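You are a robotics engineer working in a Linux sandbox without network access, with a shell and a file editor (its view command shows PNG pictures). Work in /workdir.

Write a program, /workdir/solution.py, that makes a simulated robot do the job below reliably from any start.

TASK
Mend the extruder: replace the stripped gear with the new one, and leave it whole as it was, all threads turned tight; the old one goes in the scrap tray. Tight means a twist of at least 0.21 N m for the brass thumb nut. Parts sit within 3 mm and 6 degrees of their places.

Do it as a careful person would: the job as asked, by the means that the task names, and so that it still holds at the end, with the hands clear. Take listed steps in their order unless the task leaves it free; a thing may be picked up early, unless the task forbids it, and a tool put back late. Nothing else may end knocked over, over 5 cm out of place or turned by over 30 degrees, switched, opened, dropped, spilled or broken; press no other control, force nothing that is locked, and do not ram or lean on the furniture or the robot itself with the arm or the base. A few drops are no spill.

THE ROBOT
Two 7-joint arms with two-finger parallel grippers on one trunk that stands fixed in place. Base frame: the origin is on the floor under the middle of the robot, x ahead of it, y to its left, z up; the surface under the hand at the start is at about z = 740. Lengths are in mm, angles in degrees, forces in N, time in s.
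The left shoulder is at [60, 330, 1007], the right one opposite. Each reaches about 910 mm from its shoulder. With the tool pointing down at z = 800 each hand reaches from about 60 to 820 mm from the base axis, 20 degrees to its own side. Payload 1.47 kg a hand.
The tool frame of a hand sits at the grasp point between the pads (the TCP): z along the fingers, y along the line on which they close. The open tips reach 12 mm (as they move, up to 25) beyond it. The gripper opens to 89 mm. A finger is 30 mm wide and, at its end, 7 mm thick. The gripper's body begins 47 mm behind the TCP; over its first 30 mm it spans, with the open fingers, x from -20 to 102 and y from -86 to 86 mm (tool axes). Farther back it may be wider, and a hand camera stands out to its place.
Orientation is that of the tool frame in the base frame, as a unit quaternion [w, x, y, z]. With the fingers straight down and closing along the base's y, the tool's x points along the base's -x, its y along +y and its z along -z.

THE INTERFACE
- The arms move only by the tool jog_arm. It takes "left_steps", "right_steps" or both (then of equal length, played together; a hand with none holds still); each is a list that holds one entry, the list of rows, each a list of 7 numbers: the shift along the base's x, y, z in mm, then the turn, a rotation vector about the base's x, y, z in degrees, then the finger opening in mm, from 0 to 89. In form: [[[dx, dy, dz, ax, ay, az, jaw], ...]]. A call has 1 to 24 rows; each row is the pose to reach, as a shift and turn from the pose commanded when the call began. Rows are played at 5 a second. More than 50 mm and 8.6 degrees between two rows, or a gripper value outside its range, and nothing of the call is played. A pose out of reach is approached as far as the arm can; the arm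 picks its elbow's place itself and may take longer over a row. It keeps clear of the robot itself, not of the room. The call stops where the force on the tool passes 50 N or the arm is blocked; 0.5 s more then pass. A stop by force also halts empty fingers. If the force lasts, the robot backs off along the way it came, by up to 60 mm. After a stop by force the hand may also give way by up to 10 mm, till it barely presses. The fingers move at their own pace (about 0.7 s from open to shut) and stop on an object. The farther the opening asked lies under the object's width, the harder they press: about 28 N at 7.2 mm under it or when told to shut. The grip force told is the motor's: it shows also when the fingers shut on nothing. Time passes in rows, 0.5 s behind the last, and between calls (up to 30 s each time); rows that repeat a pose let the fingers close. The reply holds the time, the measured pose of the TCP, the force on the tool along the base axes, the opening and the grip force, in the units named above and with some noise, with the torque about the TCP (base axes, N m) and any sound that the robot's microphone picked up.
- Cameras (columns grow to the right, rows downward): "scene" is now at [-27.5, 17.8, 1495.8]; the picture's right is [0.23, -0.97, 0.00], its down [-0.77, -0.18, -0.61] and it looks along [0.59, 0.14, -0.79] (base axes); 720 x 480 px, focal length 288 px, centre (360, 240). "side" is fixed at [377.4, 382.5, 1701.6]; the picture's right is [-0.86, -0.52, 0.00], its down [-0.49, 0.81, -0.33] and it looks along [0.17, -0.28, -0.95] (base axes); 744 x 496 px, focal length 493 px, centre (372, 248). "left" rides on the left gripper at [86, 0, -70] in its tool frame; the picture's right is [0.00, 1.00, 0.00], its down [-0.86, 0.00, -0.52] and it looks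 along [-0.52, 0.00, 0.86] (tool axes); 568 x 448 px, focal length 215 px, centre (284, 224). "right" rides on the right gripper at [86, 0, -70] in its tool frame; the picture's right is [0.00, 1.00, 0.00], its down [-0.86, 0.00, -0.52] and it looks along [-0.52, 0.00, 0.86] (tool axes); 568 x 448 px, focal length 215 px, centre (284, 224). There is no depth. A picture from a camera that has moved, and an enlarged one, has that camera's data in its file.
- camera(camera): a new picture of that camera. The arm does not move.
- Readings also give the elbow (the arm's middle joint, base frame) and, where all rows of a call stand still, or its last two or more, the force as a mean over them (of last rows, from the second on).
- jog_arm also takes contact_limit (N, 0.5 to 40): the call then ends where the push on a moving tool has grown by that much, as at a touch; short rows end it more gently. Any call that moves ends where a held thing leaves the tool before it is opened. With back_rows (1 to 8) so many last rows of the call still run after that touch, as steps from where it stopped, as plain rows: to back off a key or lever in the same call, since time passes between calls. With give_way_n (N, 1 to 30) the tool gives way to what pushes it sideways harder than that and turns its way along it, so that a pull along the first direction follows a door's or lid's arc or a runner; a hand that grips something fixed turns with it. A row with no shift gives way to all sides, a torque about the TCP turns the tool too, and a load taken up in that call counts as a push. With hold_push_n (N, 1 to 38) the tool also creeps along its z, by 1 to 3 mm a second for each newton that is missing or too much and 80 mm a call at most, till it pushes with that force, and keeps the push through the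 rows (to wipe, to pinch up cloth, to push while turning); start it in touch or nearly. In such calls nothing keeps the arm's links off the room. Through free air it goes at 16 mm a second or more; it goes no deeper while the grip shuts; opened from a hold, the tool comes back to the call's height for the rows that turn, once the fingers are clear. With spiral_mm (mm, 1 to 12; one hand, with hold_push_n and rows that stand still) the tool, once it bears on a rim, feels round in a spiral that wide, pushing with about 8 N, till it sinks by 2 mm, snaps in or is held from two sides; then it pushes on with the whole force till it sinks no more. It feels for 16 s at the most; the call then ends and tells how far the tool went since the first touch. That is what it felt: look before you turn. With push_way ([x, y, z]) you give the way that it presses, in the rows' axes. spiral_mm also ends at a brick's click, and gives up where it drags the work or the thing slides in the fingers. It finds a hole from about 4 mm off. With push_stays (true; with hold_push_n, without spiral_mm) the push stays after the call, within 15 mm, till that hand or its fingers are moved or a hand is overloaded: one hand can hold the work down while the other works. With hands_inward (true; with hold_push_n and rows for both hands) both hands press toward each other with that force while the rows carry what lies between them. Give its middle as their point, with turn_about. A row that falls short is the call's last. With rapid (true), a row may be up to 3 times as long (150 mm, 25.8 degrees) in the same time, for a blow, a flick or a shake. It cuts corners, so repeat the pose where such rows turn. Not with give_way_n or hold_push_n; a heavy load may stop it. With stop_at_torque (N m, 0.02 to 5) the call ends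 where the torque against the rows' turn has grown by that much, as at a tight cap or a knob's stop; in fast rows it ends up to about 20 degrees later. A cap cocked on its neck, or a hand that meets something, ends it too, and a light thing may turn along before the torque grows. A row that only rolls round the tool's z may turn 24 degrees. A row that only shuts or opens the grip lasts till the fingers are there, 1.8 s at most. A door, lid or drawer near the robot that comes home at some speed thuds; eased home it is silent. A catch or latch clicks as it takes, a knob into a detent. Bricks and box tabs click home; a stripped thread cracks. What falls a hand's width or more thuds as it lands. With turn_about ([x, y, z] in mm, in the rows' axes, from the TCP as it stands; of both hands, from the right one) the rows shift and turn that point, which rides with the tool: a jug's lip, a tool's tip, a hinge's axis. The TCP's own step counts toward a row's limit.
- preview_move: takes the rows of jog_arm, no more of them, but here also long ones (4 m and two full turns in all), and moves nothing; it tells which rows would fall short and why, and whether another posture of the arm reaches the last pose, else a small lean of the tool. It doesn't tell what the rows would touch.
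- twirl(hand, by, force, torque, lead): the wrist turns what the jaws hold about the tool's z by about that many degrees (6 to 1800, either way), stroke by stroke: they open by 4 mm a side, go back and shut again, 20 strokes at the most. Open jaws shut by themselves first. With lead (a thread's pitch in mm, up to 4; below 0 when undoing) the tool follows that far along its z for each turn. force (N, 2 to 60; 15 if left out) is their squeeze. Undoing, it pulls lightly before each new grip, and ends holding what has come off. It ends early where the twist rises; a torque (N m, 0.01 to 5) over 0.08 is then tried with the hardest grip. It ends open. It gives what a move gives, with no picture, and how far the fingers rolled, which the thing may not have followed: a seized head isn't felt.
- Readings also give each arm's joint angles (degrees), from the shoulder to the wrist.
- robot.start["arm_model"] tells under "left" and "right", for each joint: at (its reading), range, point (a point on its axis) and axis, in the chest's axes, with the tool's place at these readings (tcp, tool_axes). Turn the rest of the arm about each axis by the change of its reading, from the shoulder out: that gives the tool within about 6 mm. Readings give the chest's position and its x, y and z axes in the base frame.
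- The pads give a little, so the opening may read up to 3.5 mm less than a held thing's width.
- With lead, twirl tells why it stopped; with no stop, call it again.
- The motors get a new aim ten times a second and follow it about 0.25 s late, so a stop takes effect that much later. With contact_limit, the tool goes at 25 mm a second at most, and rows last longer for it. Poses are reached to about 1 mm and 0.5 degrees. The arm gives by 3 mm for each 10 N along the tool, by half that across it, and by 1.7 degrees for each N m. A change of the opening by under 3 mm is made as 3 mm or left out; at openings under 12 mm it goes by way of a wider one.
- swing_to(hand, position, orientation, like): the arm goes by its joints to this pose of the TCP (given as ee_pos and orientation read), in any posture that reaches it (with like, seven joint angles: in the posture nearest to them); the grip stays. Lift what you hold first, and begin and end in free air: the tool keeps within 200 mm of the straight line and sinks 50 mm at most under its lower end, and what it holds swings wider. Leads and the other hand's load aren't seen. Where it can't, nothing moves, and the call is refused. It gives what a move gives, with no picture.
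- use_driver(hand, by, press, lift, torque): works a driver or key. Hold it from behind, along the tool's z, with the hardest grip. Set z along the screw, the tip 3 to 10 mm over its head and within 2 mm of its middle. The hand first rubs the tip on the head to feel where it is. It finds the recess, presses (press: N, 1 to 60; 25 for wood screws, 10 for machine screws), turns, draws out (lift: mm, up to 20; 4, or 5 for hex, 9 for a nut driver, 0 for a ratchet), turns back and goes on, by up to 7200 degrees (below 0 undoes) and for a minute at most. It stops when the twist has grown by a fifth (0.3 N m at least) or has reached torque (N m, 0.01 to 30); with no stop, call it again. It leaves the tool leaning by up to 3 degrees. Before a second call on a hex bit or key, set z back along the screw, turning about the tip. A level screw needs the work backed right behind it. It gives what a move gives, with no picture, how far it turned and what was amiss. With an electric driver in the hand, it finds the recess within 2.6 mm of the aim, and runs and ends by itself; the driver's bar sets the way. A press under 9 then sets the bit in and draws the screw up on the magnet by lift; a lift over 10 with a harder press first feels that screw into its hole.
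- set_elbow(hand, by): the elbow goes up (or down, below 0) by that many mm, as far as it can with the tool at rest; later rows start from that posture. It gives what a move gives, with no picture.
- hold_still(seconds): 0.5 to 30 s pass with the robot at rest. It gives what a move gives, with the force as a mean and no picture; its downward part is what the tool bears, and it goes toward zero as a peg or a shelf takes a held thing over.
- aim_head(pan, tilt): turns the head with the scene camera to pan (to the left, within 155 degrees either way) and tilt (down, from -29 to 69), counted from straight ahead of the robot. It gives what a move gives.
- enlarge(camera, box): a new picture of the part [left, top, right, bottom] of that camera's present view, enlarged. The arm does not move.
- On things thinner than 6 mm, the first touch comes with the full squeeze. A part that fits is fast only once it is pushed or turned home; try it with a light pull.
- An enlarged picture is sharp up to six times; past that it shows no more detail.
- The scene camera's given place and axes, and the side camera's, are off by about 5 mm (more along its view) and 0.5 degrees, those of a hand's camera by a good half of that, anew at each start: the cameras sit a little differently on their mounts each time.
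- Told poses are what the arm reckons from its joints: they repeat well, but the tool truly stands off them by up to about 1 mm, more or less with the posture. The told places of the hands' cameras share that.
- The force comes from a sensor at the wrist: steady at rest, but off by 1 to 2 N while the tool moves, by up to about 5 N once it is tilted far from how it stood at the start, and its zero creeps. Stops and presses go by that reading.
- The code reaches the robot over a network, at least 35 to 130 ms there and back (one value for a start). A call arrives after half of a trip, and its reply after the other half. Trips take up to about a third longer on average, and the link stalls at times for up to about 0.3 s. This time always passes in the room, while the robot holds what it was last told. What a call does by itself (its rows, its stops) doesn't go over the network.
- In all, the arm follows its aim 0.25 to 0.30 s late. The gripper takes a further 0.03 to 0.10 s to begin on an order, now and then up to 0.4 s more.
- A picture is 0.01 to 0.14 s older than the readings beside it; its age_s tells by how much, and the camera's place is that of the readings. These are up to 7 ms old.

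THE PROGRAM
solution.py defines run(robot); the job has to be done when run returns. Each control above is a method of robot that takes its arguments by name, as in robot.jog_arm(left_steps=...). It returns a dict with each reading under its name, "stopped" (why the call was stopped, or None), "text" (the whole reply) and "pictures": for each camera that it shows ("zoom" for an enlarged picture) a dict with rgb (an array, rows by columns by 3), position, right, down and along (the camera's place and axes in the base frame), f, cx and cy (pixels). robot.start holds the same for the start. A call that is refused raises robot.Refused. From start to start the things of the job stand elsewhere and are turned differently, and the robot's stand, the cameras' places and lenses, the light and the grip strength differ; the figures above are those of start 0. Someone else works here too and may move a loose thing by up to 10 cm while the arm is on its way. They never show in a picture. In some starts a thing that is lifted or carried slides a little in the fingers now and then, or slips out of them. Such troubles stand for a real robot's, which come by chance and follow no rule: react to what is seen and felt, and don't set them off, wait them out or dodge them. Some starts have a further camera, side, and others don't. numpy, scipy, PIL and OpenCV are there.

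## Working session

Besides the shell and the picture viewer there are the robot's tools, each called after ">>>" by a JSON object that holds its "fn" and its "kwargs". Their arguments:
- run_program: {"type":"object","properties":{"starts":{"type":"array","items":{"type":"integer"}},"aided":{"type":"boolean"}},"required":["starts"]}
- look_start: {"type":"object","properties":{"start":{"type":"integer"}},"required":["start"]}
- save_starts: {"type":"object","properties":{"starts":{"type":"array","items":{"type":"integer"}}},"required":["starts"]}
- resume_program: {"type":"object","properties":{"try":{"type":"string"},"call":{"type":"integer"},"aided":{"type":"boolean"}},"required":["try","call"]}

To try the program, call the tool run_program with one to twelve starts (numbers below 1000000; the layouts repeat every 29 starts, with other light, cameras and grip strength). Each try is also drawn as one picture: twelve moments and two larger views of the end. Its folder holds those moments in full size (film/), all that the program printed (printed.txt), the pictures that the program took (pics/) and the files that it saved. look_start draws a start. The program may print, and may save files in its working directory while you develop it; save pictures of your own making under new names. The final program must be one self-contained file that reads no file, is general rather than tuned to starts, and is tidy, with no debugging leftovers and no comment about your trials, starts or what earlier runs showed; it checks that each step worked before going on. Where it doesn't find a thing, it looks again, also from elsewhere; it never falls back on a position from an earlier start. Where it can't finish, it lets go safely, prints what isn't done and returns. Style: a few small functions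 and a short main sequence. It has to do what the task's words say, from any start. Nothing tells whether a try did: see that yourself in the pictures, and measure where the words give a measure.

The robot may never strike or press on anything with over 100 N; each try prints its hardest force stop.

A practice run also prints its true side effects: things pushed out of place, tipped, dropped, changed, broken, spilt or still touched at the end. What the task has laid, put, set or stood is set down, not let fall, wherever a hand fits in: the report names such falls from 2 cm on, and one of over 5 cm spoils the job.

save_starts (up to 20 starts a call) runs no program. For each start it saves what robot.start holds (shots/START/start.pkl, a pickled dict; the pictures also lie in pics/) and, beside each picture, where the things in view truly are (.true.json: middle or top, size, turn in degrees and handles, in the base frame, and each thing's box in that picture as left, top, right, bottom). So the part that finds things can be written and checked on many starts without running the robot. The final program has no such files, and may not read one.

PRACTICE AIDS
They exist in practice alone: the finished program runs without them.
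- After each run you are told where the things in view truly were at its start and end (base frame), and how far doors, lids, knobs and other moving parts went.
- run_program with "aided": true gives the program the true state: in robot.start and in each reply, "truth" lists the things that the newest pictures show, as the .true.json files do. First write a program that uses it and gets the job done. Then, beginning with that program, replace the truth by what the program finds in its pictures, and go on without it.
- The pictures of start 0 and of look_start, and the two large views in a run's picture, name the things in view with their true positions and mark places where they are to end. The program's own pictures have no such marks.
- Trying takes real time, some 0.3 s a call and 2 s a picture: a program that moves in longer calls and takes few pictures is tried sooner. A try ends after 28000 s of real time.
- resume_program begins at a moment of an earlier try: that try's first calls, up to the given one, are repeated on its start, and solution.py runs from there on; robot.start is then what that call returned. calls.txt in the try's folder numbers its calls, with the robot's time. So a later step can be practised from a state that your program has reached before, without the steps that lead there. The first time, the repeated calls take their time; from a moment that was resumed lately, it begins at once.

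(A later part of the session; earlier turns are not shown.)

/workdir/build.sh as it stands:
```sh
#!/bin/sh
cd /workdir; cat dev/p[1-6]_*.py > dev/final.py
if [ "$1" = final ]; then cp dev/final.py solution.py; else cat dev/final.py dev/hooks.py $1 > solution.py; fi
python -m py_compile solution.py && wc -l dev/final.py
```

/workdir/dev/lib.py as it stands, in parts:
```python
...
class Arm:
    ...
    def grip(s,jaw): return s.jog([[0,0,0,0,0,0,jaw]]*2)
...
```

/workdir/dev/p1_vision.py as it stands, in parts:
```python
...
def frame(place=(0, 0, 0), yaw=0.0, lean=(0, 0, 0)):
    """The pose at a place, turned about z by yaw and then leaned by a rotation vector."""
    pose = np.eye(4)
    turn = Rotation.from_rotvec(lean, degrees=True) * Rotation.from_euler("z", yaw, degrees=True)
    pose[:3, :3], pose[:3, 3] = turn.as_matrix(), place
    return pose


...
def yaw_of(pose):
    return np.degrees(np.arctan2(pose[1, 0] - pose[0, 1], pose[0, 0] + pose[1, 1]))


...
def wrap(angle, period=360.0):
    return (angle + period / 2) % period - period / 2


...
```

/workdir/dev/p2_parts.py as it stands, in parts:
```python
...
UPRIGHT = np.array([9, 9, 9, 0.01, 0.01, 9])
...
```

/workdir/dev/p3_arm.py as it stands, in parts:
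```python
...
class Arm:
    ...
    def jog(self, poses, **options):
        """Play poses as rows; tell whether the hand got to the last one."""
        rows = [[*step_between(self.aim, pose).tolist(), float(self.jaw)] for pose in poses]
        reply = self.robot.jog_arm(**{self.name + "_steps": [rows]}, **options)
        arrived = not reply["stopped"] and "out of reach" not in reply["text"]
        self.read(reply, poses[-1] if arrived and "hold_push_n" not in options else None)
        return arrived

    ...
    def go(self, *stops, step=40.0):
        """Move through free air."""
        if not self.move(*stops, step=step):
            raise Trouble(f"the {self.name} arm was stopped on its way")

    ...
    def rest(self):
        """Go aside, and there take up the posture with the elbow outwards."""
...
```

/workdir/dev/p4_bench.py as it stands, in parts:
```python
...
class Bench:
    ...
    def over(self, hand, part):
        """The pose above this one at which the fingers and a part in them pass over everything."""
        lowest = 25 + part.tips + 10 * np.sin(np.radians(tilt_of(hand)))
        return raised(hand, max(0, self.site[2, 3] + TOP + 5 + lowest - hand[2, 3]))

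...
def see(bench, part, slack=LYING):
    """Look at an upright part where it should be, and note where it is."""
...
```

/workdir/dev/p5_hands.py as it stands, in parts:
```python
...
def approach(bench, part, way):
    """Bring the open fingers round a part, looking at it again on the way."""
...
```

```bash
cd /workdir; cat dev/p5_*.py; cat dev/hooks.py; cat dev/resume.sh dev/tr.sh /tmp/ed.py
```

```text
# ---------------------------------------------------------------- handling parts

def approach(bench, part, way):
    """Bring the open fingers round a part, looking at it again on the way."""
    arm = bench.use(way[0])
    arm.jaw = part.width + 12
    hand = bench.best_grip(part, part.pose, way)[1]
    if hand is None:
        raise Trouble(f"the {arm.name} hand cannot get at the {part.name}")
    travel(bench, part, bench.over(hand, part))
    if not tumbled(part.pose):
        see(bench, part)
        hand = bench.best_grip(part, part.pose, way)[1]
        if hand is None or not arm.move(bench.over(hand, part), raised(hand, part.height + 6 - part.tips),
                                        step=6, contact_limit=8):
            raise Trouble(f"the way to the {part.name} is not free")
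        grip = np.linalg.inv(part.pose) @ hand
        see(bench, part)
        hand = part.pose @ grip
    arm.move(raised(hand, 10), step=5, contact_limit=6) and arm.move(hand, step=2, contact_limit=5)
    if np.linalg.norm(arm.pose[:3, 3] - hand[:3, 3]) > 3:
        raise Trouble(f"the fingers met something beside the {part.name}")
    if part.seat is None:
        part.seat = part.pose


def hold(bench, part):
    """Note that the shut fingers hold the part."""
    if not bench.arm.holds(part):
        raise Trouble(f"the fingers did not get the {part.name}")
    bench.held, bench.grasp = part, np.linalg.inv(bench.arm.pose) @ part.pose


def pick(bench, part, way):
    approach(bench, part, way)
    bench.arm.grip(part.width - 9)
    hold(bench, part)


def carry(bench, hand, height):
    """Draw the held part gently up its pin, if it is on one, and take it to that height over a pose of the hand."""
    arm, part = bench.arm, bench.held
    pose = arm.pose @ bench.grasp
    rest = part.seat[2, 3] + part.pin - 4 - pose[2, 3]
    if bench.on_pin(part, pose) and rest > 0 and not arm.move(raised(arm.aim, rest), step=4, contact_limit=20):
        raise Trouble(f"the {part.name} did not come up")
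    travel(bench, part, raised(hand, height))


def hand_for(bench, goal):
    """The hand's pose that puts the held part at a goal."""
    arm, part = bench.arm, bench.held
    hands = [pose @ np.linalg.inv(bench.grasp) for pose in part.alike(goal)]
    hand = bench.best(arm, part, goal, hands, arm.roll(arm.aim))[1]
    if hand is None:
        raise Trouble(f"the {arm.name} hand cannot get the {part.name} to its place")
    return hand


def let_go(bench, part):
    """Open the fingers and draw the hand up."""
    arm = bench.arm
    if bench.held:
        part.pose, bench.held = arm.pose @ bench.grasp, None
    arm.grip(min(89.0, max(arm.jaw, arm.gap + 12)))
    arm.go(bench.over(arm.aim, part))


def set_down(bench, hand):
    """Take the held part to where this pose of the hand stands it on something, and leave it there."""
    arm, part = bench.arm, bench.held
    level = (hand @ bench.grasp)[2, 3]
    carry(bench, hand, 28)
    arm.lower(23, 5, 4) and arm.lower(11, 1, 3)
    if not arm.holds(part) or abs(arm.pose[2, 3] - hand[2, 3]) > 5:
        raise Trouble(f"the {part.name} did not come to stand where it should")
    let_go(bench, part)
    if tumbled(part.pose):
        find(bench, part)
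    else:
        part.pose = frame((*part.pose[:2, 3], level), yaw_of(part.pose))
        see(bench, part)


def park(bench, *ways):
    """Set the held part down on the mat, where it can be gripped again in these ways."""
    set_down(bench, bench.free_spot(*ways) @ np.linalg.inv(bench.grasp))


def tip(bench):
    """Tip the held part over where it is, by up to a quarter turn towards standing upright."""
    arm, part = bench.arm, bench.held
    hand = part.tipped(part.pose, arm.aim)
    arm.go(raised(arm.aim, 16), raised(hand, 22))
    arm.lower(45, 1.2, 3)
    let_go(bench, part)
    find(bench, part)


def rake(bench, part):
    """Draw a part that cannot be gripped to where there is more room, with the shut fingertips on top of it."""
    arm = bench.use(bench.by_nearness(part.pose)[0])
    obstacles, points = bench.obstacles(part), part.points(part.pose)
    hands = [frame((*part.middle(part.pose)[:2, 3], points[:, 2].max() + 25), arm.side * yaw) for yaw in range(0, 270, 15)]
    hand, arm.jaw = max(hands, key=lambda hand: clearance(hand, 0, obstacles) * arm.reaches(hand)), 0.0

    def merit(shifts):
        gaps = np.array([(clearance(frame(shift) @ hand, 0, obstacles), cdist(points + shift, obstacles).min())
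                         for shift in shifts[::2]])
        return np.all(gaps > np.minimum(gaps[0], 5) - 1), min(45, bench.space_round(points + shifts[-1], obstacles))

    lines = [np.linspace(np.zeros(3), apply(frame(yaw=yaw), (length, 0, 0)), 23)
             for length in (35, 70, 105) for yaw in range(0, 360, 20)]
    travel(bench, part, raised(hand, 12))
    arm.lower(25 + part.radius / 2, 1.2, 3)
    arm.jog([frame(shift) @ arm.aim for shift in max(lines, key=merit)], hold_push_n=5)
    arm.go(bench.over(arm.aim, part))
    find(bench, part)


def get_hold(bench, part, favourite):
    """Grip a part in the favourite way, or else in the best that will do; tell which it was."""
    for _ in range(3):
        way = bench.best_way(part, part.pose, (favourite[0], TIPPING) if tumbled(part.pose) else favourite)
        if way:
            pick(bench, part, way)
            return way
        rake(bench, part)
    raise Trouble(f"no hand can get at the {part.name}")


def fetch(bench, part, way):
    """Get a part into the hand in this way; first turn it upright, or move it to a better place, if need be."""
    for _ in range(8):
        first = get_hold(bench, part, way)
        if first[1] == TIPPING:
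            tip(bench)
        elif tumbled(part.pose):
            park(bench, (first[0], TIPPING))
        elif first != way:
            park(bench, way)
        else:
            return
    raise Trouble(f"the {part.name} cannot be got into the hand as it has to be")


def check_grasp(bench):
    """See how the held part sits in the fingers now."""
    arm, part = bench.arm, bench.held
    guess = arm.pose @ bench.grasp
    pose = part.locate(arm.look(raised(guess, part.height), part.radius + 10), guess, 8, LOOSE)
    if pose is None or not arm.holds(part):
        raise Trouble(f"the {part.name} has slipped")
    bench.grasp = np.linalg.inv(arm.pose) @ pose


def slide_on(bench, part, depth):
    """Lower the held part over its pin till it is no more than depth above its seat."""
    arm = bench.arm
    carry(bench, hand_for(bench, part.seat), part.pin + 10)
    check_grasp(bench)
    hand = hand_for(bench, part.seat)
    stops = [raised(hand, part.pin + 8), raised(hand, depth - 4)]
    for _ in range(4):
        arm.move(*stops, step=2, contact_limit=8)
        height = arm.pose[2, 3] - hand[2, 3]
        if not arm.holds(part):
            break
        if height < depth:
            return
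        if height > part.pin - 3:
            arm.jog([arm.aim] * 3, hold_push_n=6, spiral_mm=3)
        else:
            arm.jog([arm.aim @ frame(yaw=yaw) for yaw in (2, 4, 2, 0, -2, -4, -2, 0)], hold_push_n=4)
        stops = [raised(arm.aim, hand[2, 3] + depth - 4 - arm.aim[2, 3])]
    raise Trouble(f"the {part.name} does not go on")


def check_seated(bench, part):
    part.pose = frame(part.seat[:3, 3], yaw_of(part.pose))
    see(bench, part)
    if apart(part.pose, part.seat) > 1.8:
        raise Trouble(f"the {part.name} is not in its seat")


def follow(bench, nut):
    """Centre the open fingers anew on a nut that has moved along its stud."""
    see(bench, nut, UPRIGHT)
    bench.arm.go(frame((*nut.seat[:2, 3], nut.pose[2, 3] + 25 + nut.tips), yaw_of(bench.arm.aim)))


# ---------------------------------------------------------------- the steps of the job

def unscrew(bench, nut):
    if not bench.on_pin(nut, nut.pose):
        return take_off(bench, nut)
    arm = nut.arm
    approach(bench, nut, (arm, 0))
    for _ in range(8):
        arm.twirl(by=-1800, force=30, lead=-1.0)
        if arm.holds(nut):
            arm.jaw, nut.pose = nut.neck - 9, arm.pose @ frame((0, 0, -26 - nut.tips))
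            hold(bench, nut)
            return park(bench, (arm, 0))
        follow(bench, nut)
    raise Trouble(f"the {nut.name} does not come off")


def take_off(bench, part):
    if bench.on_extruder(part.pose):
        get_hold(bench, part, (part.arm, 0))
        park(bench, (bench.arm, TIPPING if tumbled(part.pose) else 0))


def scrap(bench, gear):
    tray = bench.tray
    find(bench, tray)
    inside = raised(tray.pose, 4)
    way = bench.best_way(gear, inside, (gear.arm, 0))
    if way is None:
        raise Trouble(f"no hand reaches into the {tray.name}")
    fetch(bench, gear, way)
    set_down(bench, hand_for(bench, inside))
    see(bench, tray)
    if apart(gear.pose, tray.pose) > 18:
        raise Trouble(f"the {gear.name} is not in the {tray.name}")


def put_on(bench, part):
    if part is bench.new:
        part.seat, part.arm = bench.old.seat, bench.old.arm
    fetch(bench, part, (part.arm, 0))
    slide_on(bench, part, 2)
    let_go(bench, part)
    check_seated(bench, part)


def screw_on(bench, nut):
    arm = nut.arm
    if bench.on_pin(nut, nut.pose):
        unscrew(bench, nut)
    fetch(bench, nut, (arm, 0))
    slide_on(bench, nut, 8.8)
    arm.jog([arm.aim] * 3, hold_push_n=5)
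    nut.pose, bench.held = arm.pose @ bench.grasp, None
    for _ in range(8):
        reply = arm.twirl(by=1800, force=20, lead=1.0, torque=0.3)
        if "rose to the torque" in (reply["stopped"] or ""):
            let_go(bench, nut)
            return check_seated(bench, nut)
        follow(bench, nut)
    raise Trouble(f"the {nut.name} does not get tight")


def empty_hand(bench, part):
    """Set down whatever is still in the fingers, open them and take them clear."""
    arm = bench.arm
    if bench.held and arm.gap > arm.jaw + 3:
        with suppress(Trouble):
            carry(bench, bench.free_spot() @ np.linalg.inv(bench.grasp), 35)
    if bench.held and arm.gap > arm.jaw + 3:
        arm.lower(180, 2, 4)
    let_go(bench, part)


def recover(bench, part):
    with suppress(Trouble):
        empty_hand(bench, part)
    bench.arm.rest()
    before = part.pose
    find(bench, part)
    part.berth = part.berth + 6 if apart(before, part.pose) < 10 else 0


def attempt(bench, step, part):
    """Do a step; when it goes wrong, look where the part is now and begin the step again."""
    for _ in range(6):
        with suppress(Trouble):
            return step(bench, part)
        recover(bench, part)
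    step(bench, part)


def run(robot):
    bench = Bench(robot)
    steps = [*((unscrew, nut) for nut in bench.nuts),
             *((take_off, part) for part in (bench.bridge, bench.bushing, bench.drive)),
             (scrap, bench.old),
             *((put_on, part) for part in (bench.new, bench.drive, bench.bushing, bench.bridge)),
             *((screw_on, nut) for nut in bench.nuts)]
    try:
        survey(bench)
        while steps:
            attempt(bench, *steps[0])
            del steps[0]
        print("The extruder is mended.")
    except (Trouble, robot.Refused) as trouble:
        print(f"Stopped, as {trouble}. Not done:",
              "; ".join(f"{step.__name__.replace('_', ' ')} the {part.name}" for step, part in steps))
        if bench.room is not None:
            with suppress(Trouble, robot.Refused):
                empty_hand(bench, steps[0][1])
    bench.arm.rest()


# ======== dev hooks
import sys, traceback, pickle, base64, zlib
np.set_printoptions(precision=1, suppress=True, linewidth=250)
LOG = open('log.txt', 'w'); STATE = {'n': 0, 'truth': [], 't': 0, 'done': 0}; SAVED = None; EXPERIMENT = None
def log(*a): print(f"[{STATE['n']:3d} {STATE['t']:6.1f}]", *a, file=LOG, flush=True)
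def p6(p): return f"{p[:3,3]} yaw {yaw_of(p):.1f} tilt {tilt_of(p):.1f}"
def truths(key): return [t for t in STATE['truth'] if 'centre' in t and (key.split()[-1] if 'nut' in key or 'tray' in key else key) in t['name']]
class Spy:
    def __init__(s, r): s.r = r; s.start = r.start; s.Refused = r.Refused
    def __getattr__(s, name):
        def call(**k):
            try: rep = getattr(s.r, name)(**k)
            except s.r.Refused as e: log('REFUSED', name, e); raise
            STATE['n'] += 1; STATE['t'] = rep.get('clock', STATE['t'])
            if 'truth' in rep and name in ('camera', 'enlarge'): STATE['truth'] = rep['truth']
            h = k.get('hand') or next((x for x in ('left', 'right') if x + '_steps' in k), None)
            if h:
                o = {a: b for a, b in k.items() if not a.endswith('steps') and a not in ('hand', 'position', 'orientation', 'like')}
                extra = [t for t in rep['text'].split('\n') if t and not t.startswith(('left_', 'right_', 'chest', 'head', 'clock', 'left joints', 'right joints'))]
                log('  ', name, h, o, np.array(rep[h + '_ee_pos']), 'F', np.array(rep[h + '_ft_force']), 'T', rep[h + '_torque'], 'gap', rep[h + '_finger_gap'], rep[h + '_finger_force'], 'q', [round(x) for x in rep[h + '_joint angles']], [e.replace("the force on the tool changed by as much as was asked; the commanded pose now lies on the row's line, as far along as the tool got",'CONTACT')[:260] for e in extra])
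            return rep
        return call
def pack(bench):
    A = lambda a: None if a is None else bench.arms.index(a)
    return dict(n=STATE['n'], done=STATE['done'], arm=A(bench.arm), held=None if bench.held is None else bench.parts.index(bench.held), grasp=bench.grasp, site=bench.site, room=bench.room.astype(np.float16), paper=bench.paper.astype(np.float16),
        parts=[(p.pose, p.seat, A(p.arm)) for p in bench.parts], arms=[(a.camera.mount, a.camera_place, a.jaw, {k: v for k, v in a.camera.__dict__.items() if k != 'rgb'}) for a in bench.arms])
def unpack(robot, d):
    robot.start = dict(robot.start); robot.start.update({k: v for k, v in robot.hold_still(seconds=0.5).items() if k != 'pictures'})
    fake = dict(rgb=np.zeros((448, 568, 3)), f=215, cx=284, cy=224, right=[1,0,0], down=[0,1,0], along=[0,0,1], position=[0,0,0]); robot.start['pictures'] = {'left': fake, 'right': fake}
    bench = _Bench(robot); A = lambda i: None if i is None else bench.arms[i]
    bench.arm, bench.held, bench.grasp, bench.site, bench.room, bench.paper = A(d['arm']), None if d['held'] is None else bench.parts[d['held']], d['grasp'], d['site'], d['room'].astype(float), d['paper'].astype(float)
    for p, (pose, seat, a) in zip(bench.parts, d['parts']): p.pose, p.seat, p.arm = pose, seat, A(a)
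    for a, (m, cp, jaw, cam) in zip(bench.arms, d['arms']): a.camera.__dict__.update(cam); a.camera.mount, a.camera_place, a.jaw = m, cp, jaw
    STATE['n'] = d['n'] + 1
    return bench
def _wrap(name):
    f = globals()[name]
    def g(bench, *a, **k):
        if name == 'attempt' and SAVED and STATE['done'] < SAVED['done']: STATE['done'] += 1; return
        if name == 'attempt' and SAVED and SAVED.pop('trouble', 0):
            try: recover(bench, a[1])
            except Trouble: pass
        log(name, *[x.name for x in a if hasattr(x, 'name')], *[f'{x[0].name}/{x[1]}' for x in a if isinstance(x, tuple) and isinstance(x[0], Arm)])
        if name in ('rake', 'tip'): print('  ' + name, end='')
        if name in ('attempt', 'recover'): pickle.dump(dict(pack(bench), trouble=name == 'recover'), open(f"state_{STATE['n']}.pkl", 'wb'))
        try: r = f(bench, *a, **k)
        except Trouble as e:
            if not getattr(e, 'told', 0): log('TROUBLE', name, e); print(STATE['n'], name, e, end=''); e.told = STATE['bad'] = 1
            raise
        finally:
            if name == 'find':
                T = [(t['centre'], t['tilt']) for t in truths(a[0].name)]; log('  TRUE', T)
                if STATE.get('bad') and a[0].pose is not None and a[0] is not bench.tray: print('  at', apply(np.linalg.inv(bench.site), a[0].middle(a[0].pose)[:3, 3]).round(), round(tilt_of(a[0].pose)), *(['OFF', T] if T and min(np.linalg.norm(a[0].middle(a[0].pose)[:3, 3] - t[0]) for t in T) > 4 else []))
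        if name == 'attempt': STATE['done'] += 1
        if name == 'spots': log('  spots', [p[:3, 3].round().tolist() for p in r])
        if name == 'calibrate': log('  mount', np.round(step_between(np.eye(4), a[0].camera.mount), 2).tolist(), 'site', p6(bench.site))
        if name == 'check_grasp': log('  grasp', bench.held.name, np.round(step_between(np.eye(4), frame(yaw=-yaw_of(bench.grasp)) @ frame(-bench.grasp[:3,3]) @ bench.grasp), 1)[3:5], p6(bench.grasp))
        if name == 'map_table': log('  paper', len(bench.paper))
        return r
    g.__name__ = name; globals()[name] = g
for _n in 'rake spots tip attempt calibrate map_table find approach check_grasp park set_down fetch slide_on unscrew take_off scrap put_on screw_on recover tighten turn_up'.split():
    if _n in globals(): _wrap(_n)
_locate = Part.locate
_rec = Part.recognise
def _recog(self, views, middle, *a):
    pose = _rec(self, views, middle, *a)
    log('  recognise', self.name, len(views), 'at', middle[:3, 3], None if pose is None else (p6(pose), 'mid', self.middle(pose)[:3, 3], np.round(self.scores(views, pose)[2:], 2).tolist()))
    return pose
Part.recognise = _recog
def _loc(self, view, guess, reach, slack):
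    pose = _locate(self, view, guess, reach, slack)
    sc = match(view, self.outline, pose)[0] if pose is not None else match(view, self.outline, guess, reach, min(15, self.period / 2))[0]
    T = truths(self.name)
    ref = guess if pose is None else pose
    t = min(T, key=lambda t: np.linalg.norm(np.array(t['centre']) - ref[:3, 3])) if T else None
    log('  see', self.name, f'{sc:.2f}', 'NONE at ' + p6(guess) if pose is None else p6(pose) + f' moved {(pose - guess)[:3,3]}', f"| true {t['centre'][:2]} {t['foot_top_z'][0]} yaw {t['yaw']} tilt {t['tilt']}" if t else '')
    return pose
Part.locate = _loc
_run, _Bench = run, Bench
def run(robot):
    global Bench, survey
    try:
        if SAVED: Bench, survey = (lambda robot: unpack(robot, SAVED)), (lambda bench: None)
        if EXPERIMENT: EXPERIMENT(Bench(Spy(robot)))
        else: _run(Spy(robot))
        print('steps done', STATE['done'])
    except Exception as e:
        log(traceback.format_exc()); print('ENDED', repr(e) if isinstance(e, Trouble) else traceback.format_exc()[-400:])
#!/bin/sh
# usage: resume.sh run call [experiment.py] -> solution.py that goes on from the saved state
cd /workdir; python - "$1" "$2" > /tmp/saved.py <<'EOP'
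import sys,base64,zlib
b=base64.b64encode(zlib.compress(open(f'/workdir/runs/{sys.argv[1]}/state_{sys.argv[2]}.pkl','rb').read(),9)).decode()
print(f"SAVED = pickle.loads(zlib.decompress(base64.b64decode('{b}')))")
EOP
[ -n "$3" ] && cat $3 >> /tmp/saved.py
./build.sh /tmp/saved.py
#!/bin/sh
# usage: tr.sh run first last -> log lines of these calls
awk -v a=$2 -v b=$3 '{n=substr($0,2,index($0,".")); split(n,f," "); if ($0 ~ /^\[/ && f[1]+0>=a && f[1]+0<=b) print}' /workdir/runs/$1/log.txt | sed "s/ \+/ /g; s/stopped in row/row/; s/'contact_limit'/cl/; s/ q \[[^]]*\]//; s/ T \[[^]]*\]//; s/jog_arm //; s/{} //; s/ \[\]$//; s/; the commanded pose is now the measured one//" | cut -c1-${4:-200}
p1,p2,p3,p4,p5=[f'/workdir/dev/{x}.py' for x in('p1_vision','p2_parts','p3_arm','p4_bench','p5_hands')]
def sub(f,a,b):
    s=open(f).read(); assert s.count(a)==1,(f,s.count(a),a); open(f,'w').write(s.replace(a,b))
def between(f,a,b,new):
    s=open(f).read(); i=s.index(a); j=s.index(b,i) if b else len(s); open(f,'w').write(s[:i]+new+s[j:])
```

```bash
cd /workdir; grep -n "twirl\|screw_on\|TROUBLE\|see " runs/030_start53/log.txt | sed "s/ \+/ /g" | cut -c1-520 | tail -50
```

```text
312:[245 840.8] see first thumb nut 0.88 [583. 162.7 869.9] yaw 61.7 tilt 0.2 moved [0. 0.1 0.1] | true [583.0, 163.0] 869.0 yaw 45.0 tilt 0
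316:[248 906.5] twirl left {'by': 1800, 'force': 20, 'lead': 1.0, 'torque': 0.3} [583.4 162.8 881.2] F [-0.2 0.2 -0.4] T [-0.03, -0.01, 0.01] gap 41.8 0.0 q [-31, 32, 57, 105, -32, 60, -169] ['fingers rolled: 1020.0', 'strokes: 7']
317:[249 906.5] see first thumb nut 0.92 [582.9 163. 852. ] yaw 63.2 tilt 0.2 moved [-0.2 0.4 -3. ] | true [583.0, 163.0] 851.0 yaw 106.0 tilt 0
319:[251 967.4] twirl left {'by': 1800, 'force': 20, 'lead': 1.0, 'torque': 0.3} [582.6 162.6 879.4] F [ 0. -0.4 -0.7] T [0.07, 0.01, 0.01] gap 41.8 0.1 q [-21, 27, 45, 106, -23, 57, -176] ['fingers rolled: 900.0', 'strokes: 6']
320:[252 967.4] see first thumb nut 0.92 [582.9 162.9 849.6] yaw 62.8 tilt 0.2 moved [-0. -0.1 -2.4] | true [583.0, 163.0] 849.0 yaw -74.0 tilt 0
322:[254 1022.8] twirl left {'by': 1800, 'force': 20, 'lead': 1.0, 'torque': 0.3} [581.7 164.9 880.8] F [ 0. 0.3 -0.2] T [-0.01, 0.0, -0.04] gap 27.4 20.3 q [-42, 79, 99, 100, -77, 97, -176] ['fingers rolled: 420.0', 'strokes: 8', 'stopped: the arm has no room for the strokes']
323:[255 1022.8] see first thumb nut 0.87 [582.9 162.7 848.8] yaw 63.7 tilt 0.2 moved [ 0. -0.2 -0.8] | true [583.0, 163.0] 848.0 yaw 47.0 tilt 0
325:[257 1100.2] twirl left {'by': 1800, 'force': 20, 'lead': 1.0, 'torque': 0.3} [583. 163.1 879.2] F [-0.4 -0.3 -0.8] T [0.06, -0.06, 0.0] gap 41.8 0.0 q [-35, 38, 64, 103, -38, 64, -170] ['fingers rolled: 706.0', 'strokes: 7']
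326:[258 1100.2] see first thumb nut 0.92 [582.9 163. 848.9] yaw 60.4 tilt 0.2 moved [-0.1 0.3 0.1] | true [583.0, 163.0] 848.0 yaw 44.0 tilt 0
328:[260 1168.3] twirl left {'by': 1800, 'force': 20, 'lead': 1.0, 'torque': 0.3} [583.6 163.4 877.9] F [-0.5 -0.5 -0.7] T [0.09, -0.08, 0.0] gap 41.8 0.2 q [-28, 31, 53, 104, -29, 59, -176] ['fingers rolled: 721.0', 'strokes: 7']
329:[261 1168.3] see first thumb nut 0.93 [582.7 163. 849. ] yaw 57.9 tilt 0.2 moved [-0.2 0. 0.1] | true [583.0, 163.0] 848.0 yaw 41.0 tilt 0
331:[263 1236.3] twirl left {'by': 1800, 'force': 20, 'lead': 1.0, 'torque': 0.3} [582.5 163.1 878.3] F [-0.1 -0.1 -0.9] T [0.03, -0.01, 0.01] gap 41.8 0.1 q [-32, 35, 59, 104, -34, 62, -175] ['fingers rolled: 721.0', 'strokes: 7']
332:[264 1236.3] see first thumb nut 0.93 [583. 162.9 848.8] yaw 55.9 tilt 0.2 moved [ 0.3 -0.1 -0.2] | true [583.0, 163.0] 848.0 yaw 39.0 tilt 0
334:[266 1307.7] twirl left {'by': 1800, 'force': 20, 'lead': 1.0, 'torque': 0.3} [583.9 162.2 877.7] F [-0.5 -0.6 -0.6] T [0.1, -0.08, 0.0] gap 41.0 0.0 q [-17, 25, 39, 106, -20, 56, -175] ['fingers rolled: 890.0', 'strokes: 7']
335:[267 1307.7] see first thumb nut 0.91 [583. 163. 849.] yaw 54.2 tilt 0.2 moved [0. 0.1 0.2] | true [583.0, 163.0] 848.0 yaw 37.0 tilt 0
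337:[269 1371.0] twirl left {'by': 1800, 'force': 20, 'lead': 1.0, 'torque': 0.3} [583.4 163.3 878.2] F [-0.6 -0.1 -1. ] T [0.04, -0.09, 0.0] gap 42.1 0.0 q [14, 20, 4, 106, -2, 54, 63] ['fingers rolled: 501.0', 'strokes: 7']
338:[270 1371.0] see first thumb nut 0.95 [583.4 163.3 849.4] yaw 53.2 tilt 0.2 moved [0.4 0.3 0.4] | true [583.0, 163.0] 848.0 yaw 36.0 tilt 0
340:[271 1372.0] TROUBLE screw_on the first thumb nut does not get tight
351:[279 1387.7] screw_on first thumb nut
355:[281 1394.1] see first thumb nut 0.92 [582.8 162.8 848.6] yaw 173.2 tilt 0.0 moved [-0.2 0. 0. ] | true [583.0, 163.0] 848.0 yaw 36.0 tilt 0
357:[283 1395.4] see first thumb nut 0.92 [583. 162.9 848.6] yaw 173.2 tilt 0.0 moved [0.2 0.1 0. ] | true [583.0, 163.0] 848.0 yaw 36.0 tilt 0
360:[286 1420.8] twirl left {'by': -1800, 'force': 30, 'lead': -1.0} [582.5 163.2 878.1] F [-0.4 -0.5 -0.9] T [0.11, -0.06, 0.01] gap 41.0 0.1 q [-35, 37, 63, 104, -37, 63, 45] ['fingers rolled: -81.0', 'strokes: 4', 'stopped: it turns too hard, or the strokes slip, at about 0.43 N m']
361:[287 1420.8] see first thumb nut 0.89 [583. 163. 849.] yaw 174.2 tilt 0.0 moved [-0. 0.1 0.4] | true [583.0, 163.0] 848.0 yaw 38.0 tilt 0
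363:[289 1491.6] twirl left {'by': -1800, 'force': 30, 'lead': -1.0} [583.2 163. 879.2] F [-0.1 -1. -0.8] T [0.18, -0.01, 0.01] gap 42.1 0.1 q [0, 22, 20, 105, -9, 55, 66] ['fingers rolled: -640.0', 'strokes: 8']
364:[290 1491.6] see first thumb nut 0.95 [583.3 163.3 849.3] yaw 179.2 tilt 0.0 moved [0.3 0.3 0.3] | true [583.0, 163.0] 848.0 yaw 42.0 tilt 0
366:[292 1562.3] twirl left {'by': -1800, 'force': 30, 'lead': -1.0} [582.9 163. 881.9] F [-0.3 -1. -1. ] T [0.18, -0.04, -0.01] gap 42.5 0.0 q [26, 20, -9, 105, 3, 55, 158] ['fingers rolled: -820.0', 'strokes: 6']
367:[293 1562.3] see first thumb nut 0.93 [582.7 163. 850.5] yaw -174.1 tilt 0.0 moved [-0.6 -0.2 1.2] | true [583.0, 163.0] 849.0 yaw 154.0 tilt 0
369:[295 1637.2] twirl left {'by': -1800, 'force': 30, 'lead': -1.0} [583. 162.9 883.6] F [ 0. -1.3 -0.7] T [0.22, 0.01, 0.0] gap 41.8 0.1 q [30, 20, -13, 106, 5, 55, 156] ['fingers rolled: -900.0', 'strokes: 6']
370:[296 1637.2] see first thumb nut 0.93 [582.7 163.2 852.9] yaw -172.6 tilt 0.0 moved [0. 0.1 2.4] | true [583.0, 163.0] 852.0 yaw -24.0 tilt 0
372:[298 1710.2] twirl left {'by': -1800, 'force': 30, 'lead': -1.0} [582.4 163.9 889.9] F [-0.1 -1. -1.3] T [0.17, -0.01, -0.01] gap 27.4 19.5 q [30, 20, -14, 105, 6, 56, 155] ['fingers rolled: -900.0', 'strokes: 6', 'stopped: it has come off its thread and is still held']
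381:[305 1728.1] see first thumb nut 0.93 [588.1 275.6 740.8] yaw -7.2 tilt 0.0 moved [ 0.7 -0.1 0. ] | true [588.0, 275.0] 740.0 yaw -174.0 tilt 0
385:[307 1730.2] see first thumb nut 0.93 [587.8 275.4 740.8] yaw -7.2 tilt 0.0 moved [-0.3 -0.3 0. ] | true [588.0, 275.0] 740.0 yaw -174.0 tilt 0
387:[309 1735.8] see first thumb nut 0.94 [588.3 275.5 740.8] yaw -7.2 tilt 0.0 moved [0.5 0.2 0. ] | true [588.0, 275.0] 740.0 yaw -174.0 tilt 0
395:[315 1747.6] see first thumb nut 0.88 [582.6 162.9 869.7] yaw 62.0 tilt 0.2 moved [-0.3 -0.4 0.3] | true [583.0, 163.0] 869.0 yaw -105.0 tilt 0
399:[318 1813.4] twirl left {'by': 1800, 'force': 20, 'lead': 1.0, 'torque': 0.3} [582.9 162.6 882.8] F [-0.2 -1.3 -0.6] T [0.22, -0.03, -0.01] gap 41.8 0.0 q [-22, 27, 46, 105, -24, 58, -175] ['fingers rolled: 1020.0', 'strokes: 7']
400:[319 1813.4] see first thumb nut 0.91 [582.7 163.2 852.2] yaw 62.6 tilt 0.0 moved [ 0. 0.2 -2.7] | true [583.0, 163.0] 851.0 yaw -44.0 tilt 0
402:[321 1874.8] twirl left {'by': 1800, 'force': 20, 'lead': 1.0, 'torque': 0.3} [582.7 162.8 879.2] F [-0.5 -1.4 -0.9] T [0.24, -0.07, -0.02] gap 41.8 0.1 q [-23, 28, 47, 105, -25, 58, -175] ['fingers rolled: 900.0', 'strokes: 6']
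403:[322 1874.8] see first thumb nut 0.92 [582.6 163.3 849.8] yaw 62.5 tilt 0.0 moved [-0.1 0.1 -2.3] | true [583.0, 163.0] 849.0 yaw 136.0 tilt 0
405:[324 1933.7] twirl left {'by': 1800, 'force': 20, 'lead': 1.0, 'torque': 0.3} [582.8 163.1 879.3] F [-0.4 -1.5 -0.8] T [0.26, -0.05, -0.01] gap 41.0 0.1 q [18, 20, 0, 106, 0, 54, 95] ['fingers rolled: 422.0', 'strokes: 7', 'stopped: the twist at the wrist rose to the torque asked for']
408:[327 1935.9] see first thumb nut 0.93 [582.9 162.9 848.8] yaw 62.6 tilt 0.0 moved [-0. 0. 0.] | true [583.0, 163.0] 848.0 yaw -104.0 tilt 0
410:[327 1935.9] screw_on second thumb nut
414:[329 1941.2] see second thumb nut 0.95 [ 543. -175.1 740.8] yaw -114.3 tilt 0.0 moved [-0.3 -0.7 0. ] | true [543.0, -175.0] 740.0 yaw 79.0 tilt 0
416:[331 1946.8] see second thumb nut 0.95 [ 542.9 -174.8 740.8] yaw -114.4 tilt 0.0 moved [-0.1 0.3 0. ] | true [543.0, -175.0] 740.0 yaw 79.0 tilt 0
424:[337 1962.7] see second thumb nut 0.88 [583.5 16.8 870.3] yaw -118.0 tilt 0.3 moved [-0.2 -0.6 0.1] | true [584.0, 17.0] 869.0 yaw 75.0 tilt 0
428:[340 2028.7] twirl left {'by': 1800, 'force': 20, 'lead': 1.0, 'torque': 0.3} [583.1 16.8 882.7] F [-0.9 -1.3 -0.8] T [0.21, -0.12, -0.01] gap 41.8 0.0 q [-1, 38, 42, 88, -29, 65, -161] ['fingers rolled: 1020.0', 'strokes: 7']
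429:[341 2028.7] see second thumb nut 0.90 [582.5 17.1 852.6] yaw -117.0 tilt 0.3 moved [-0.1 0.5 -2.4] | true [583.0, 17.0] 851.0 yaw 136.0 tilt 0
431:[343 2090.0] twirl left {'by': 1800, 'force': 20, 'lead': 1.0, 'torque': 0.3} [583.3 16.7 880. ] F [-0.3 -1.4 -0.8] T [0.24, -0.03, -0.01] gap 41.8 0.0 q [0, 38, 41, 87, -27, 65, -162] ['fingers rolled: 900.0', 'strokes: 6']
432:[344 2090.0] see second thumb nut 0.91 [582.5 17.1 849.9] yaw -117.7 tilt 0.3 moved [-0.1 -0. -2.7] | true [583.0, 17.0] 849.0 yaw -44.0 tilt 0
434:[346 2148.7] twirl left {'by': 1800, 'force': 20, 'lead': 1.0, 'torque': 0.3} [583.5 17.2 878.2] F [-0.7 -1. -0.5] T [0.18, -0.1, -0.01] gap 41.8 0.1 q [26, 32, 6, 88, -3, 61, 22] ['fingers rolled: 566.0', 'strokes: 6', 'stopped: the twist at the wrist rose to the torque asked for']
437:[349 2150.9] see second thumb nut 0.90 [583.2 17.1 848.8] yaw -112.4 tilt 0.0 moved [0.1 0.1 0. ] | true [583.0, 17.0] 848.0 yaw 66.0 tilt 0
```

```bash
cd /workdir; grep -h "twirl" runs/030_start4[4-9]/log.txt | grep "'torque'" | sed "s/ \+/ /g; s/{'by.*0.3}//" | cut -c1-520 | head -40
```

```text
[285 994.3] twirl left  [533.3 63.8 880.4] F [ 0.1 -0.6 0.2] T [0.07, 0.01, 0.0] gap 41.1 0.1 q [-26, 37, 66, 105, -38, 63, -175] ['fingers rolled: 1040.0', 'strokes: 7']
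[288 1055.2] twirl left  [532.7 63.4 879.5] F [ 0. -0.2 0.4] T [0.01, -0.02, 0.01] gap 41.1 0.1 q [-13, 27, 49, 107, -24, 57, -173] ['fingers rolled: 890.0', 'strokes: 6']
[291 1089.7] twirl left  [533.5 62.8 878.7] F [ 0.2 -0.6 -0.1] T [0.07, 0.02, 0.01] gap 41.7 0.0 q [14, 20, 17, 108, -7, 53, 1] ['fingers rolled: 232.0', 'strokes: 4', 'stopped: the twist at the wrist rose to the torque asked for']
[309 1188.6] twirl right  [533.5 -82.7 880. ] F [ 0. 0.1 -0.5] T [0.01, 0.03, 0.0] gap 41.1 0.1 q [20, 18, 9, 109, -3, 54, 139] ['fingers rolled: 1100.0', 'strokes: 7']
[312 1249.7] twirl right  [532.9 -83.1 878.9] F [ 0.3 0.1 -0.4] T [0.01, 0.09, 0.0] gap 41.1 0.1 q [32, 18, -5, 109, 2, 54, 156] ['fingers rolled: 920.0', 'strokes: 6']
[315 1274.5] twirl right  [533.1 -82.9 877.8] F [ 0.2 0. -0.4] T [0.02, 0.07, 0.01] gap 41.1 0.1 q [23, 18, 5, 110, -2, 53, 73] ['fingers rolled: 133.0', 'strokes: 3', 'stopped: the twist at the wrist rose to the torque asked for']
[301 1222.2] twirl left  [533.1 162.6 881.8] F [-0.3 0.2 -0.4] T [-0.01, -0.08, 0.02] gap 41.2 0.0 q [-40, 24, 64, 117, -26, 54, -176] ['fingers rolled: 1030.0', 'strokes: 7']
[304 1283.1] twirl left  [533.2 162.5 879.1] F [-0.4 0. -0.2] T [0.01, -0.1, 0.02] gap 41.2 0.0 q [-38, 24, 63, 116, -27, 55, -175] ['fingers rolled: 900.0', 'strokes: 6']
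[307 1317.0] twirl left  [532.6 163. 879.2] F [-0.2 -0.2 -0.7] T [0.05, -0.07, 0.03] gap 41.6 0.1 q [-7, 13, 28, 117, -8, 51, 6] ['fingers rolled: 207.0', 'strokes: 4', 'stopped: the twist at the wrist rose to the torque asked for']
[323 1405.6] twirl left  [532.8 17. 882.3] F [-0.2 -0.2 -0.5] T [0.04, -0.06, 0.02] gap 42.1 0.0 q [-8, 32, 50, 101, -28, 60, -167] ['fingers rolled: 1030.0', 'strokes: 7']
[326 1466.8] twirl left  [533.1 16.6 879. ] F [-0.1 -0.4 -0.5] T [0.08, -0.04, 0.03] gap 42.1 0.1 q [-4, 31, 45, 100, -25, 59, -169] ['fingers rolled: 900.0', 'strokes: 6']
[329 1530.1] twirl left  [532.4 17.2 878.4] F [-0.2 -0.4 -0.6] T [0.08, -0.05, 0.02] gap 42.3 0.1 q [12, 25, 25, 101, -12, 56, 17] ['fingers rolled: 479.0', 'strokes: 7']
[332 1599.5] twirl left  [532.1 16.9 877.4] F [ 0. -0.4 -0.8] T [0.08, -0.04, 0.02] gap 41.6 0.0 q [-21, 51, 74, 97, -52, 73, -175] ['fingers rolled: 740.0', 'strokes: 9']
[335 1670.9] twirl left  [532.6 16.7 878.3] F [-0.1 -0.7 -0.6] T [0.12, -0.05, 0.01] gap 41.2 0.2 q [0, 29, 40, 100, -21, 58, -103] ['fingers rolled: 496.0', 'strokes: 8']
[338 1685.6] twirl left  [532.1 16.9 878.3] F [ 0.1 -0.6 -0.8] T [0.11, -0.02, 0.02] gap 41.6 0.0 q [-4, 31, 45, 100, -25, 60, -135] ['fingers rolled: 29.0', 'strokes: 2', 'stopped: the twist at the wrist rose to the torque asked for']
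[265 950.9] twirl left  [632.9 63.3 879.8] F [ 0.3 -0.4 0. ] T [0.1, 0.09, 0.0] gap 41.2 0.0 q [-6, 46, 46, 78, -34, 71, -166] ['fingers rolled: 1020.0', 'strokes: 7']
[268 1012.3] twirl left  [633. 63.5 878.8] F [ 0.3 -0.4 0.2] T [0.1, 0.07, 0.0] gap 41.2 0.0 q [-2, 43, 39, 79, -27, 68, -159] ['fingers rolled: 890.0', 'strokes: 6']
[271 1047.6] twirl left  [632.8 63.6 879.4] F [ 0.3 -0.6 0.2] T [0.12, 0.06, 0.01] gap 41.6 0.0 q [18, 37, 9, 80, -6, 64, -6] ['fingers rolled: 232.0', 'strokes: 4', 'stopped: the twist at the wrist rose to the torque asked for']
[289 1148.2] twirl right  [632.9 -83.5 880.6] F [-0.4 -0.2 -0.3] T [0.02, -0.09, -0.02] gap 41.2 0.0 q [27, 34, -5, 85, 3, 61, 140] ['fingers rolled: 1110.0', 'strokes: 7']
[292 1209.5] twirl right  [633.2 -83.1 878.3] F [-0.7 -0.2 -0.5] T [0.02, -0.12, -0.02] gap 41.2 0.0 q [36, 36, -18, 84, 11, 62, 156] ['fingers rolled: 920.0', 'strokes: 6']
[295 1234.5] twirl right  [632.4 -83.2 878.1] F [-0.6 -0.2 -0.6] T [0.01, -0.11, -0.02] gap 41.6 0.1 q [25, 35, -2, 84, 1, 62, 69] ['fingers rolled: 138.0', 'strokes: 3', 'stopped: the twist at the wrist rose to the torque asked for']
[388 1363.2] twirl left  [582.7 13.3 882.5] F [-0.7 0. -0.1] T [0.01, -0.08, 0.01] gap 41.2 0.1 q [-5, 43, 50, 85, -34, 69, -168] ['fingers rolled: 1030.0', 'strokes: 7']
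[391 1424.6] twirl left  [583. 12.8 879.4] F [-0.7 -0.1 -0.1] T [0.02, -0.09, 0.01] gap 41.2 0.0 q [0, 40, 42, 86, -28, 66, -161] ['fingers rolled: 890.0', 'strokes: 6']
[394 1459.7] twirl left  [582.9 13.1 879.3] F [-0.5 -0.2 -0.3] T [0.04, -0.06, 0.0] gap 41.6 0.0 q [22, 32, 11, 88, -6, 60, 2] ['fingers rolled: 231.0', 'strokes: 4', 'stopped: the twist at the wrist rose to the torque asked for']
[412 1559.4] twirl right  [ 582.9 -132.8 880.2] F [-0.1 0.7 0.5] T [-0.1, -0.03, 0.01] gap 41.2 0.1 q [18, 21, 3, 104, -1, 54, 140] ['fingers rolled: 1110.0', 'strokes: 7']
[415 1621.5] twirl right  [ 583.4 -132.9 879. ] F [0.3 0.5 0.6] T [-0.07, 0.04, 0.02] gap 41.2 0.0 q [30, 22, -11, 103, 6, 56, 155] ['fingers rolled: 920.0', 'strokes: 6']
[418 1658.3] twirl right  [ 583.2 -133.1 878.9] F [0.2 0.9 0.6] T [-0.14, 0.01, 0.01] gap 41.6 0.0 q [20, 22, 1, 103, -1, 56, 65] ['fingers rolled: 189.0', 'strokes: 5', 'stopped: the twist at the wrist rose to the torque asked for']
[253 907.5] twirl left  [583.7 112.7 881. ] F [0. 0.1 0.4] T [-0.02, -0.01, 0.0] gap 41.9 0.1 q [-24, 37, 58, 100, -35, 63, -173] ['fingers rolled: 1030.0', 'strokes: 7']
[256 968.0] twirl left  [583.5 112.6 878.8] F [-0.2 0.1 -0.1] T [-0.01, -0.04, -0.01] gap 41.9 0.1 q [-14, 30, 44, 100, -25, 60, -169] ['fingers rolled: 890.0', 'strokes: 6']
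[259 1002.6] twirl left  [584. 112.3 879.4] F [-0.1 0.2 0. ] T [-0.03, -0.03, -0.01] gap 42.2 0.0 q [9, 24, 15, 101, -7, 56, -20] ['fingers rolled: 233.0', 'strokes: 4', 'stopped: the twist at the wrist rose to the torque asked for']
[277 1102.6] twirl right  [582.3 -32.7 879.4] F [ 0.7 -0.1 -0.5] T [0.03, 0.1, 0.0] gap 41.2 0.0 q [33, 29, -4, 92, 2, 57, 138] ['fingers rolled: 1100.0', 'strokes: 7']
[280 1163.6] twirl right  [583.3 -32.8 879.5] F [ 0.5 -0.2 -0.4] T [0.03, 0.08, 0.0] gap 41.2 0.1 q [41, 30, -14, 91, 8, 59, 155] ['fingers rolled: 920.0', 'strokes: 6']
[283 1188.3] twirl right  [582.6 -33. 877.3] F [ 0.6 -0.4 -0.5] T [0.06, 0.09, 0.0] gap 41.2 0.0 q [29, 30, 0, 91, 1, 59, 75] ['fingers rolled: 154.0', 'strokes: 3', 'stopped: the twist at the wrist rose to the torque asked for']
[253 909.2] twirl left  [483.2 112.7 881.2] F [-0.7 -0.5 -0.3] T [0.06, -0.09, 0.0] gap 41.9 0.1 q [-47, 41, 85, 120, -45, 65, -169] ['fingers rolled: 1040.0', 'strokes: 7']
[256 970.4] twirl left  [483.4 112.7 879.2] F [-1.2 -0.8 -0.7] T [0.1, -0.16, 0.01] gap 41.9 0.1 q [-17, 10, 45, 124, -9, 49, -175] ['fingers rolled: 890.0', 'strokes: 6']
[259 1005.6] twirl left  [483.7 112.5 879. ] F [-1.2 -1. -0.3] T [0.13, -0.16, 0.0] gap 42.4 0.2 q [4, 8, 24, 123, -4, 49, -19] ['fingers rolled: 237.0', 'strokes: 4', 'stopped: the twist at the wrist rose to the torque asked for']
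[277 1105.2] twirl right  [482.9 -33.1 881.1] F [0.4 0. 0.4] T [0.02, 0.06, 0.02] gap 41.3 0.1 q [21, 14, 15, 114, -4, 52, 146] ['fingers rolled: 1100.0', 'strokes: 7']
[280 1166.1] twirl right  [482.3 -33.2 880.1] F [ 0.1 -0.1 0.4] T [0.03, 0.01, 0.01] gap 41.3 0.1 q [33, 14, 2, 115, -1, 51, 154] ['fingers rolled: 910.0', 'strokes: 6']
[283 1191.1] twirl right  [483.4 -34.1 878.9] F [ 0.5 -0.3 0.7] T [0.06, 0.08, 0.02] gap 41.6 0.1 q [26, 15, 9, 114, -3, 52, 82] ['fingers rolled: 132.0', 'strokes: 3', 'stopped: the twist at the wrist rose to the torque asked for']
```

```bash
cd /workdir; ls runs/030_start53/*.pkl | tr '\n' ' '; echo; cat dev/e11.py; sed -n 1,3p runs/030_start53/calls.txt; sed -n 250,258p runs/030_start53/calls.txt | cut -c1-250; grep -h "twirl" runs/030_start*/log.txt | grep "'torque'" | grep -c "rose to"; grep -h "twirl" runs/030_start5*/log.txt | grep "'torque'" | sed "s/ \+/ /g; s/{'by.*0.3}//; s/ F .* gap/ gap/" | cut -c1-220 | grep -v "rolled: 1[01][0-9][0-9]\|rolled: 9[0-2]0\|rolled: 890.0', 'strokes: 6"
```

```text
runs/030_start53/state_109.pkl runs/030_start53/state_123.pkl runs/030_start53/state_138.pkl runs/030_start53/state_153.pkl runs/030_start53/state_177.pkl runs/030_start53/state_193.pkl runs/030_start53/state_207.pkl runs/030_start53/state_221.pkl runs/030_start53/state_235.pkl runs/030_start53/state_271.pkl runs/030_start53/state_327.pkl runs/030_start53/state_67.pkl runs/030_start53/state_89.pkl 
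def EXPERIMENT(bench):
    empty_hand(bench, bench.bushing); bench.bushing.pose = None
    nut = bench.nuts[0]
    fetch(bench, nut, (nut.arm, 0)); park(bench, (nut.arm, 0)); print('ok', p6(nut.pose))
1 5.5 s jog_arm
2 8.0 s jog_arm
3 12.0 s swing_to
250 907.6 s jog_arm
251 967.4 s twirl
252 967.5 s enlarge
253 968.5 s jog_arm
254 1022.8 s twirl
255 1022.8 s enlarge
256 1024.4 s jog_arm
257 1100.2 s twirl
258 1100.3 s enlarge
22
[258 1042.2] twirl left  [533. 113.5 878.5] gap 41.6 0.1 q [2, 16, 24, 113, -8, 52, -2] ['fingers rolled: 232.0', 'strokes: 4', 'stopped: the twist at the wrist rose to the torque asked for']
[283 1230.2] twirl right  [533. -32.7 878.6] gap 41.6 0.0 q [29, 22, 4, 103, -2, 55, 78] ['fingers rolled: 133.0', 'strokes: 3', 'stopped: the twist at the wrist rose to the torque asked for']
[272 1066.9] twirl left  [632.9 161.7 878.4] gap 42.4 0.0 q [6, 29, 12, 93, -7, 58, -28] ['fingers rolled: 257.0', 'strokes: 4', 'stopped: the twist at the wrist rose to the torque asked for']
[294 1254.1] twirl left  [632.3 16.7 879.1] gap 41.6 0.1 q [21, 42, 12, 72, -9, 68, -28] ['fingers rolled: 257.0', 'strokes: 4', 'stopped: the twist at the wrist rose to the torque asked for']
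[254 1022.8] twirl left  [581.7 164.9 880.8] gap 27.4 20.3 q [-42, 79, 99, 100, -77, 97, -176] ['fingers rolled: 420.0', 'strokes: 8', 'stopped: the arm has no room for the strokes']
[257 1100.2] twirl left  [583. 163.1 879.2] gap 41.8 0.0 q [-35, 38, 64, 103, -38, 64, -170] ['fingers rolled: 706.0', 'strokes: 7']
[260 1168.3] twirl left  [583.6 163.4 877.9] gap 41.8 0.2 q [-28, 31, 53, 104, -29, 59, -176] ['fingers rolled: 721.0', 'strokes: 7']
[263 1236.3] twirl left  [582.5 163.1 878.3] gap 41.8 0.1 q [-32, 35, 59, 104, -34, 62, -175] ['fingers rolled: 721.0', 'strokes: 7']
[266 1307.7] twirl left  [583.9 162.2 877.7] gap 41.0 0.0 q [-17, 25, 39, 106, -20, 56, -175] ['fingers rolled: 890.0', 'strokes: 7']
[269 1371.0] twirl left  [583.4 163.3 878.2] gap 42.1 0.0 q [14, 20, 4, 106, -2, 54, 63] ['fingers rolled: 501.0', 'strokes: 7']
[324 1933.7] twirl left  [582.8 163.1 879.3] gap 41.0 0.1 q [18, 20, 0, 106, 0, 54, 95] ['fingers rolled: 422.0', 'strokes: 7', 'stopped: the twist at the wrist rose to the torque asked for']
[346 2148.7] twirl left  [583.5 17.2 878.2] gap 41.8 0.1 q [26, 32, 6, 88, -3, 61, 22] ['fingers rolled: 566.0', 'strokes: 6', 'stopped: the twist at the wrist rose to the torque asked for']
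[264 1047.0] twirl left  [632.8 62.4 877.8] gap 41.6 0.0 q [19, 37, 8, 80, -6, 64, -4] ['fingers rolled: 232.0', 'strokes: 4', 'stopped: the twist at the wrist rose to the torque asked for']
[285 1208.7] twirl right  [633. -82.6 879.8] gap 41.2 0.2 q [37, 35, -18, 85, 11, 61, 156] ['fingers rolled: 930.0', 'strokes: 6']
[288 1273.6] twirl right  [632.2 -82.9 877.8] gap 41.2 0.1 q [21, 35, 3, 83, -1, 62, 38] ['fingers rolled: 462.0', 'strokes: 8']
[291 1288.7] twirl right  [632.3 -82.4 878.2] gap 41.6 0.0 q [26, 35, -4, 84, 2, 62, 71] ['fingers rolled: 35.0', 'strokes: 2', 'stopped: the twist at the wrist rose to the torque asked for']
[266 1264.5] twirl left  [532.1 63.2 878.7] gap 42.5 0.2 q [-2, 23, 35, 107, -16, 55, -1] ['fingers rolled: 518.0', 'strokes: 7', 'stopped: the twist at the wrist rose to the torque asked for']
[290 1474.0] twirl right  [533.1 -81.7 878.3] gap 41.6 0.1 q [6, 19, 24, 109, -10, 54, -72] ['fingers rolled: 263.0', 'strokes: 6', 'stopped: the twist at the wrist rose to the torque asked for']
```

```bash
cd /workdir; cat > dev/e12.py <<'EOF'
def EXPERIMENT(bench):
    nut = bench.nuts[0]; arm = bench.arm = nut.arm
    print([t for t in STATE['truth'] if 'nut' in t['name']])
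    nut.pose = nut.seat
    arm.jaw = 27
    arm.grip(42); arm.go(bench.over(arm.aim, nut)); arm.rest()
    approach(bench, nut, (arm, 0))
    print([t for t in STATE['truth'] if 'nut' in t['name']][:1])
    for rep in range(2):
        t0 = arm.torque[2]
        arm.grip(0)
        out = [(0, round(arm.torque[2] - t0, 2))]
        y0 = yaw_of(arm.pose)
        for i in range(10):
            arm.jog([arm.aim @ frame(yaw=-3)] * 2)
            out.append((round(wrap(yaw_of(arm.pose) - y0), 1), round(arm.torque[2] - t0, 2)))
        print(arm.gap, arm.squeeze, [(float(a), float(b)) for a, b in out])
        arm.grip(42); see(bench, nut, UPRIGHT)
        print([t['yaw'] for t in STATE['truth'] if 'nut' in t['name']])
        arm.go(arm.aim @ frame(yaw=22.5))
EOF
dev/resume.sh 030_start53 235 dev/e12.py
```

```text
1069 dev/final.py
```

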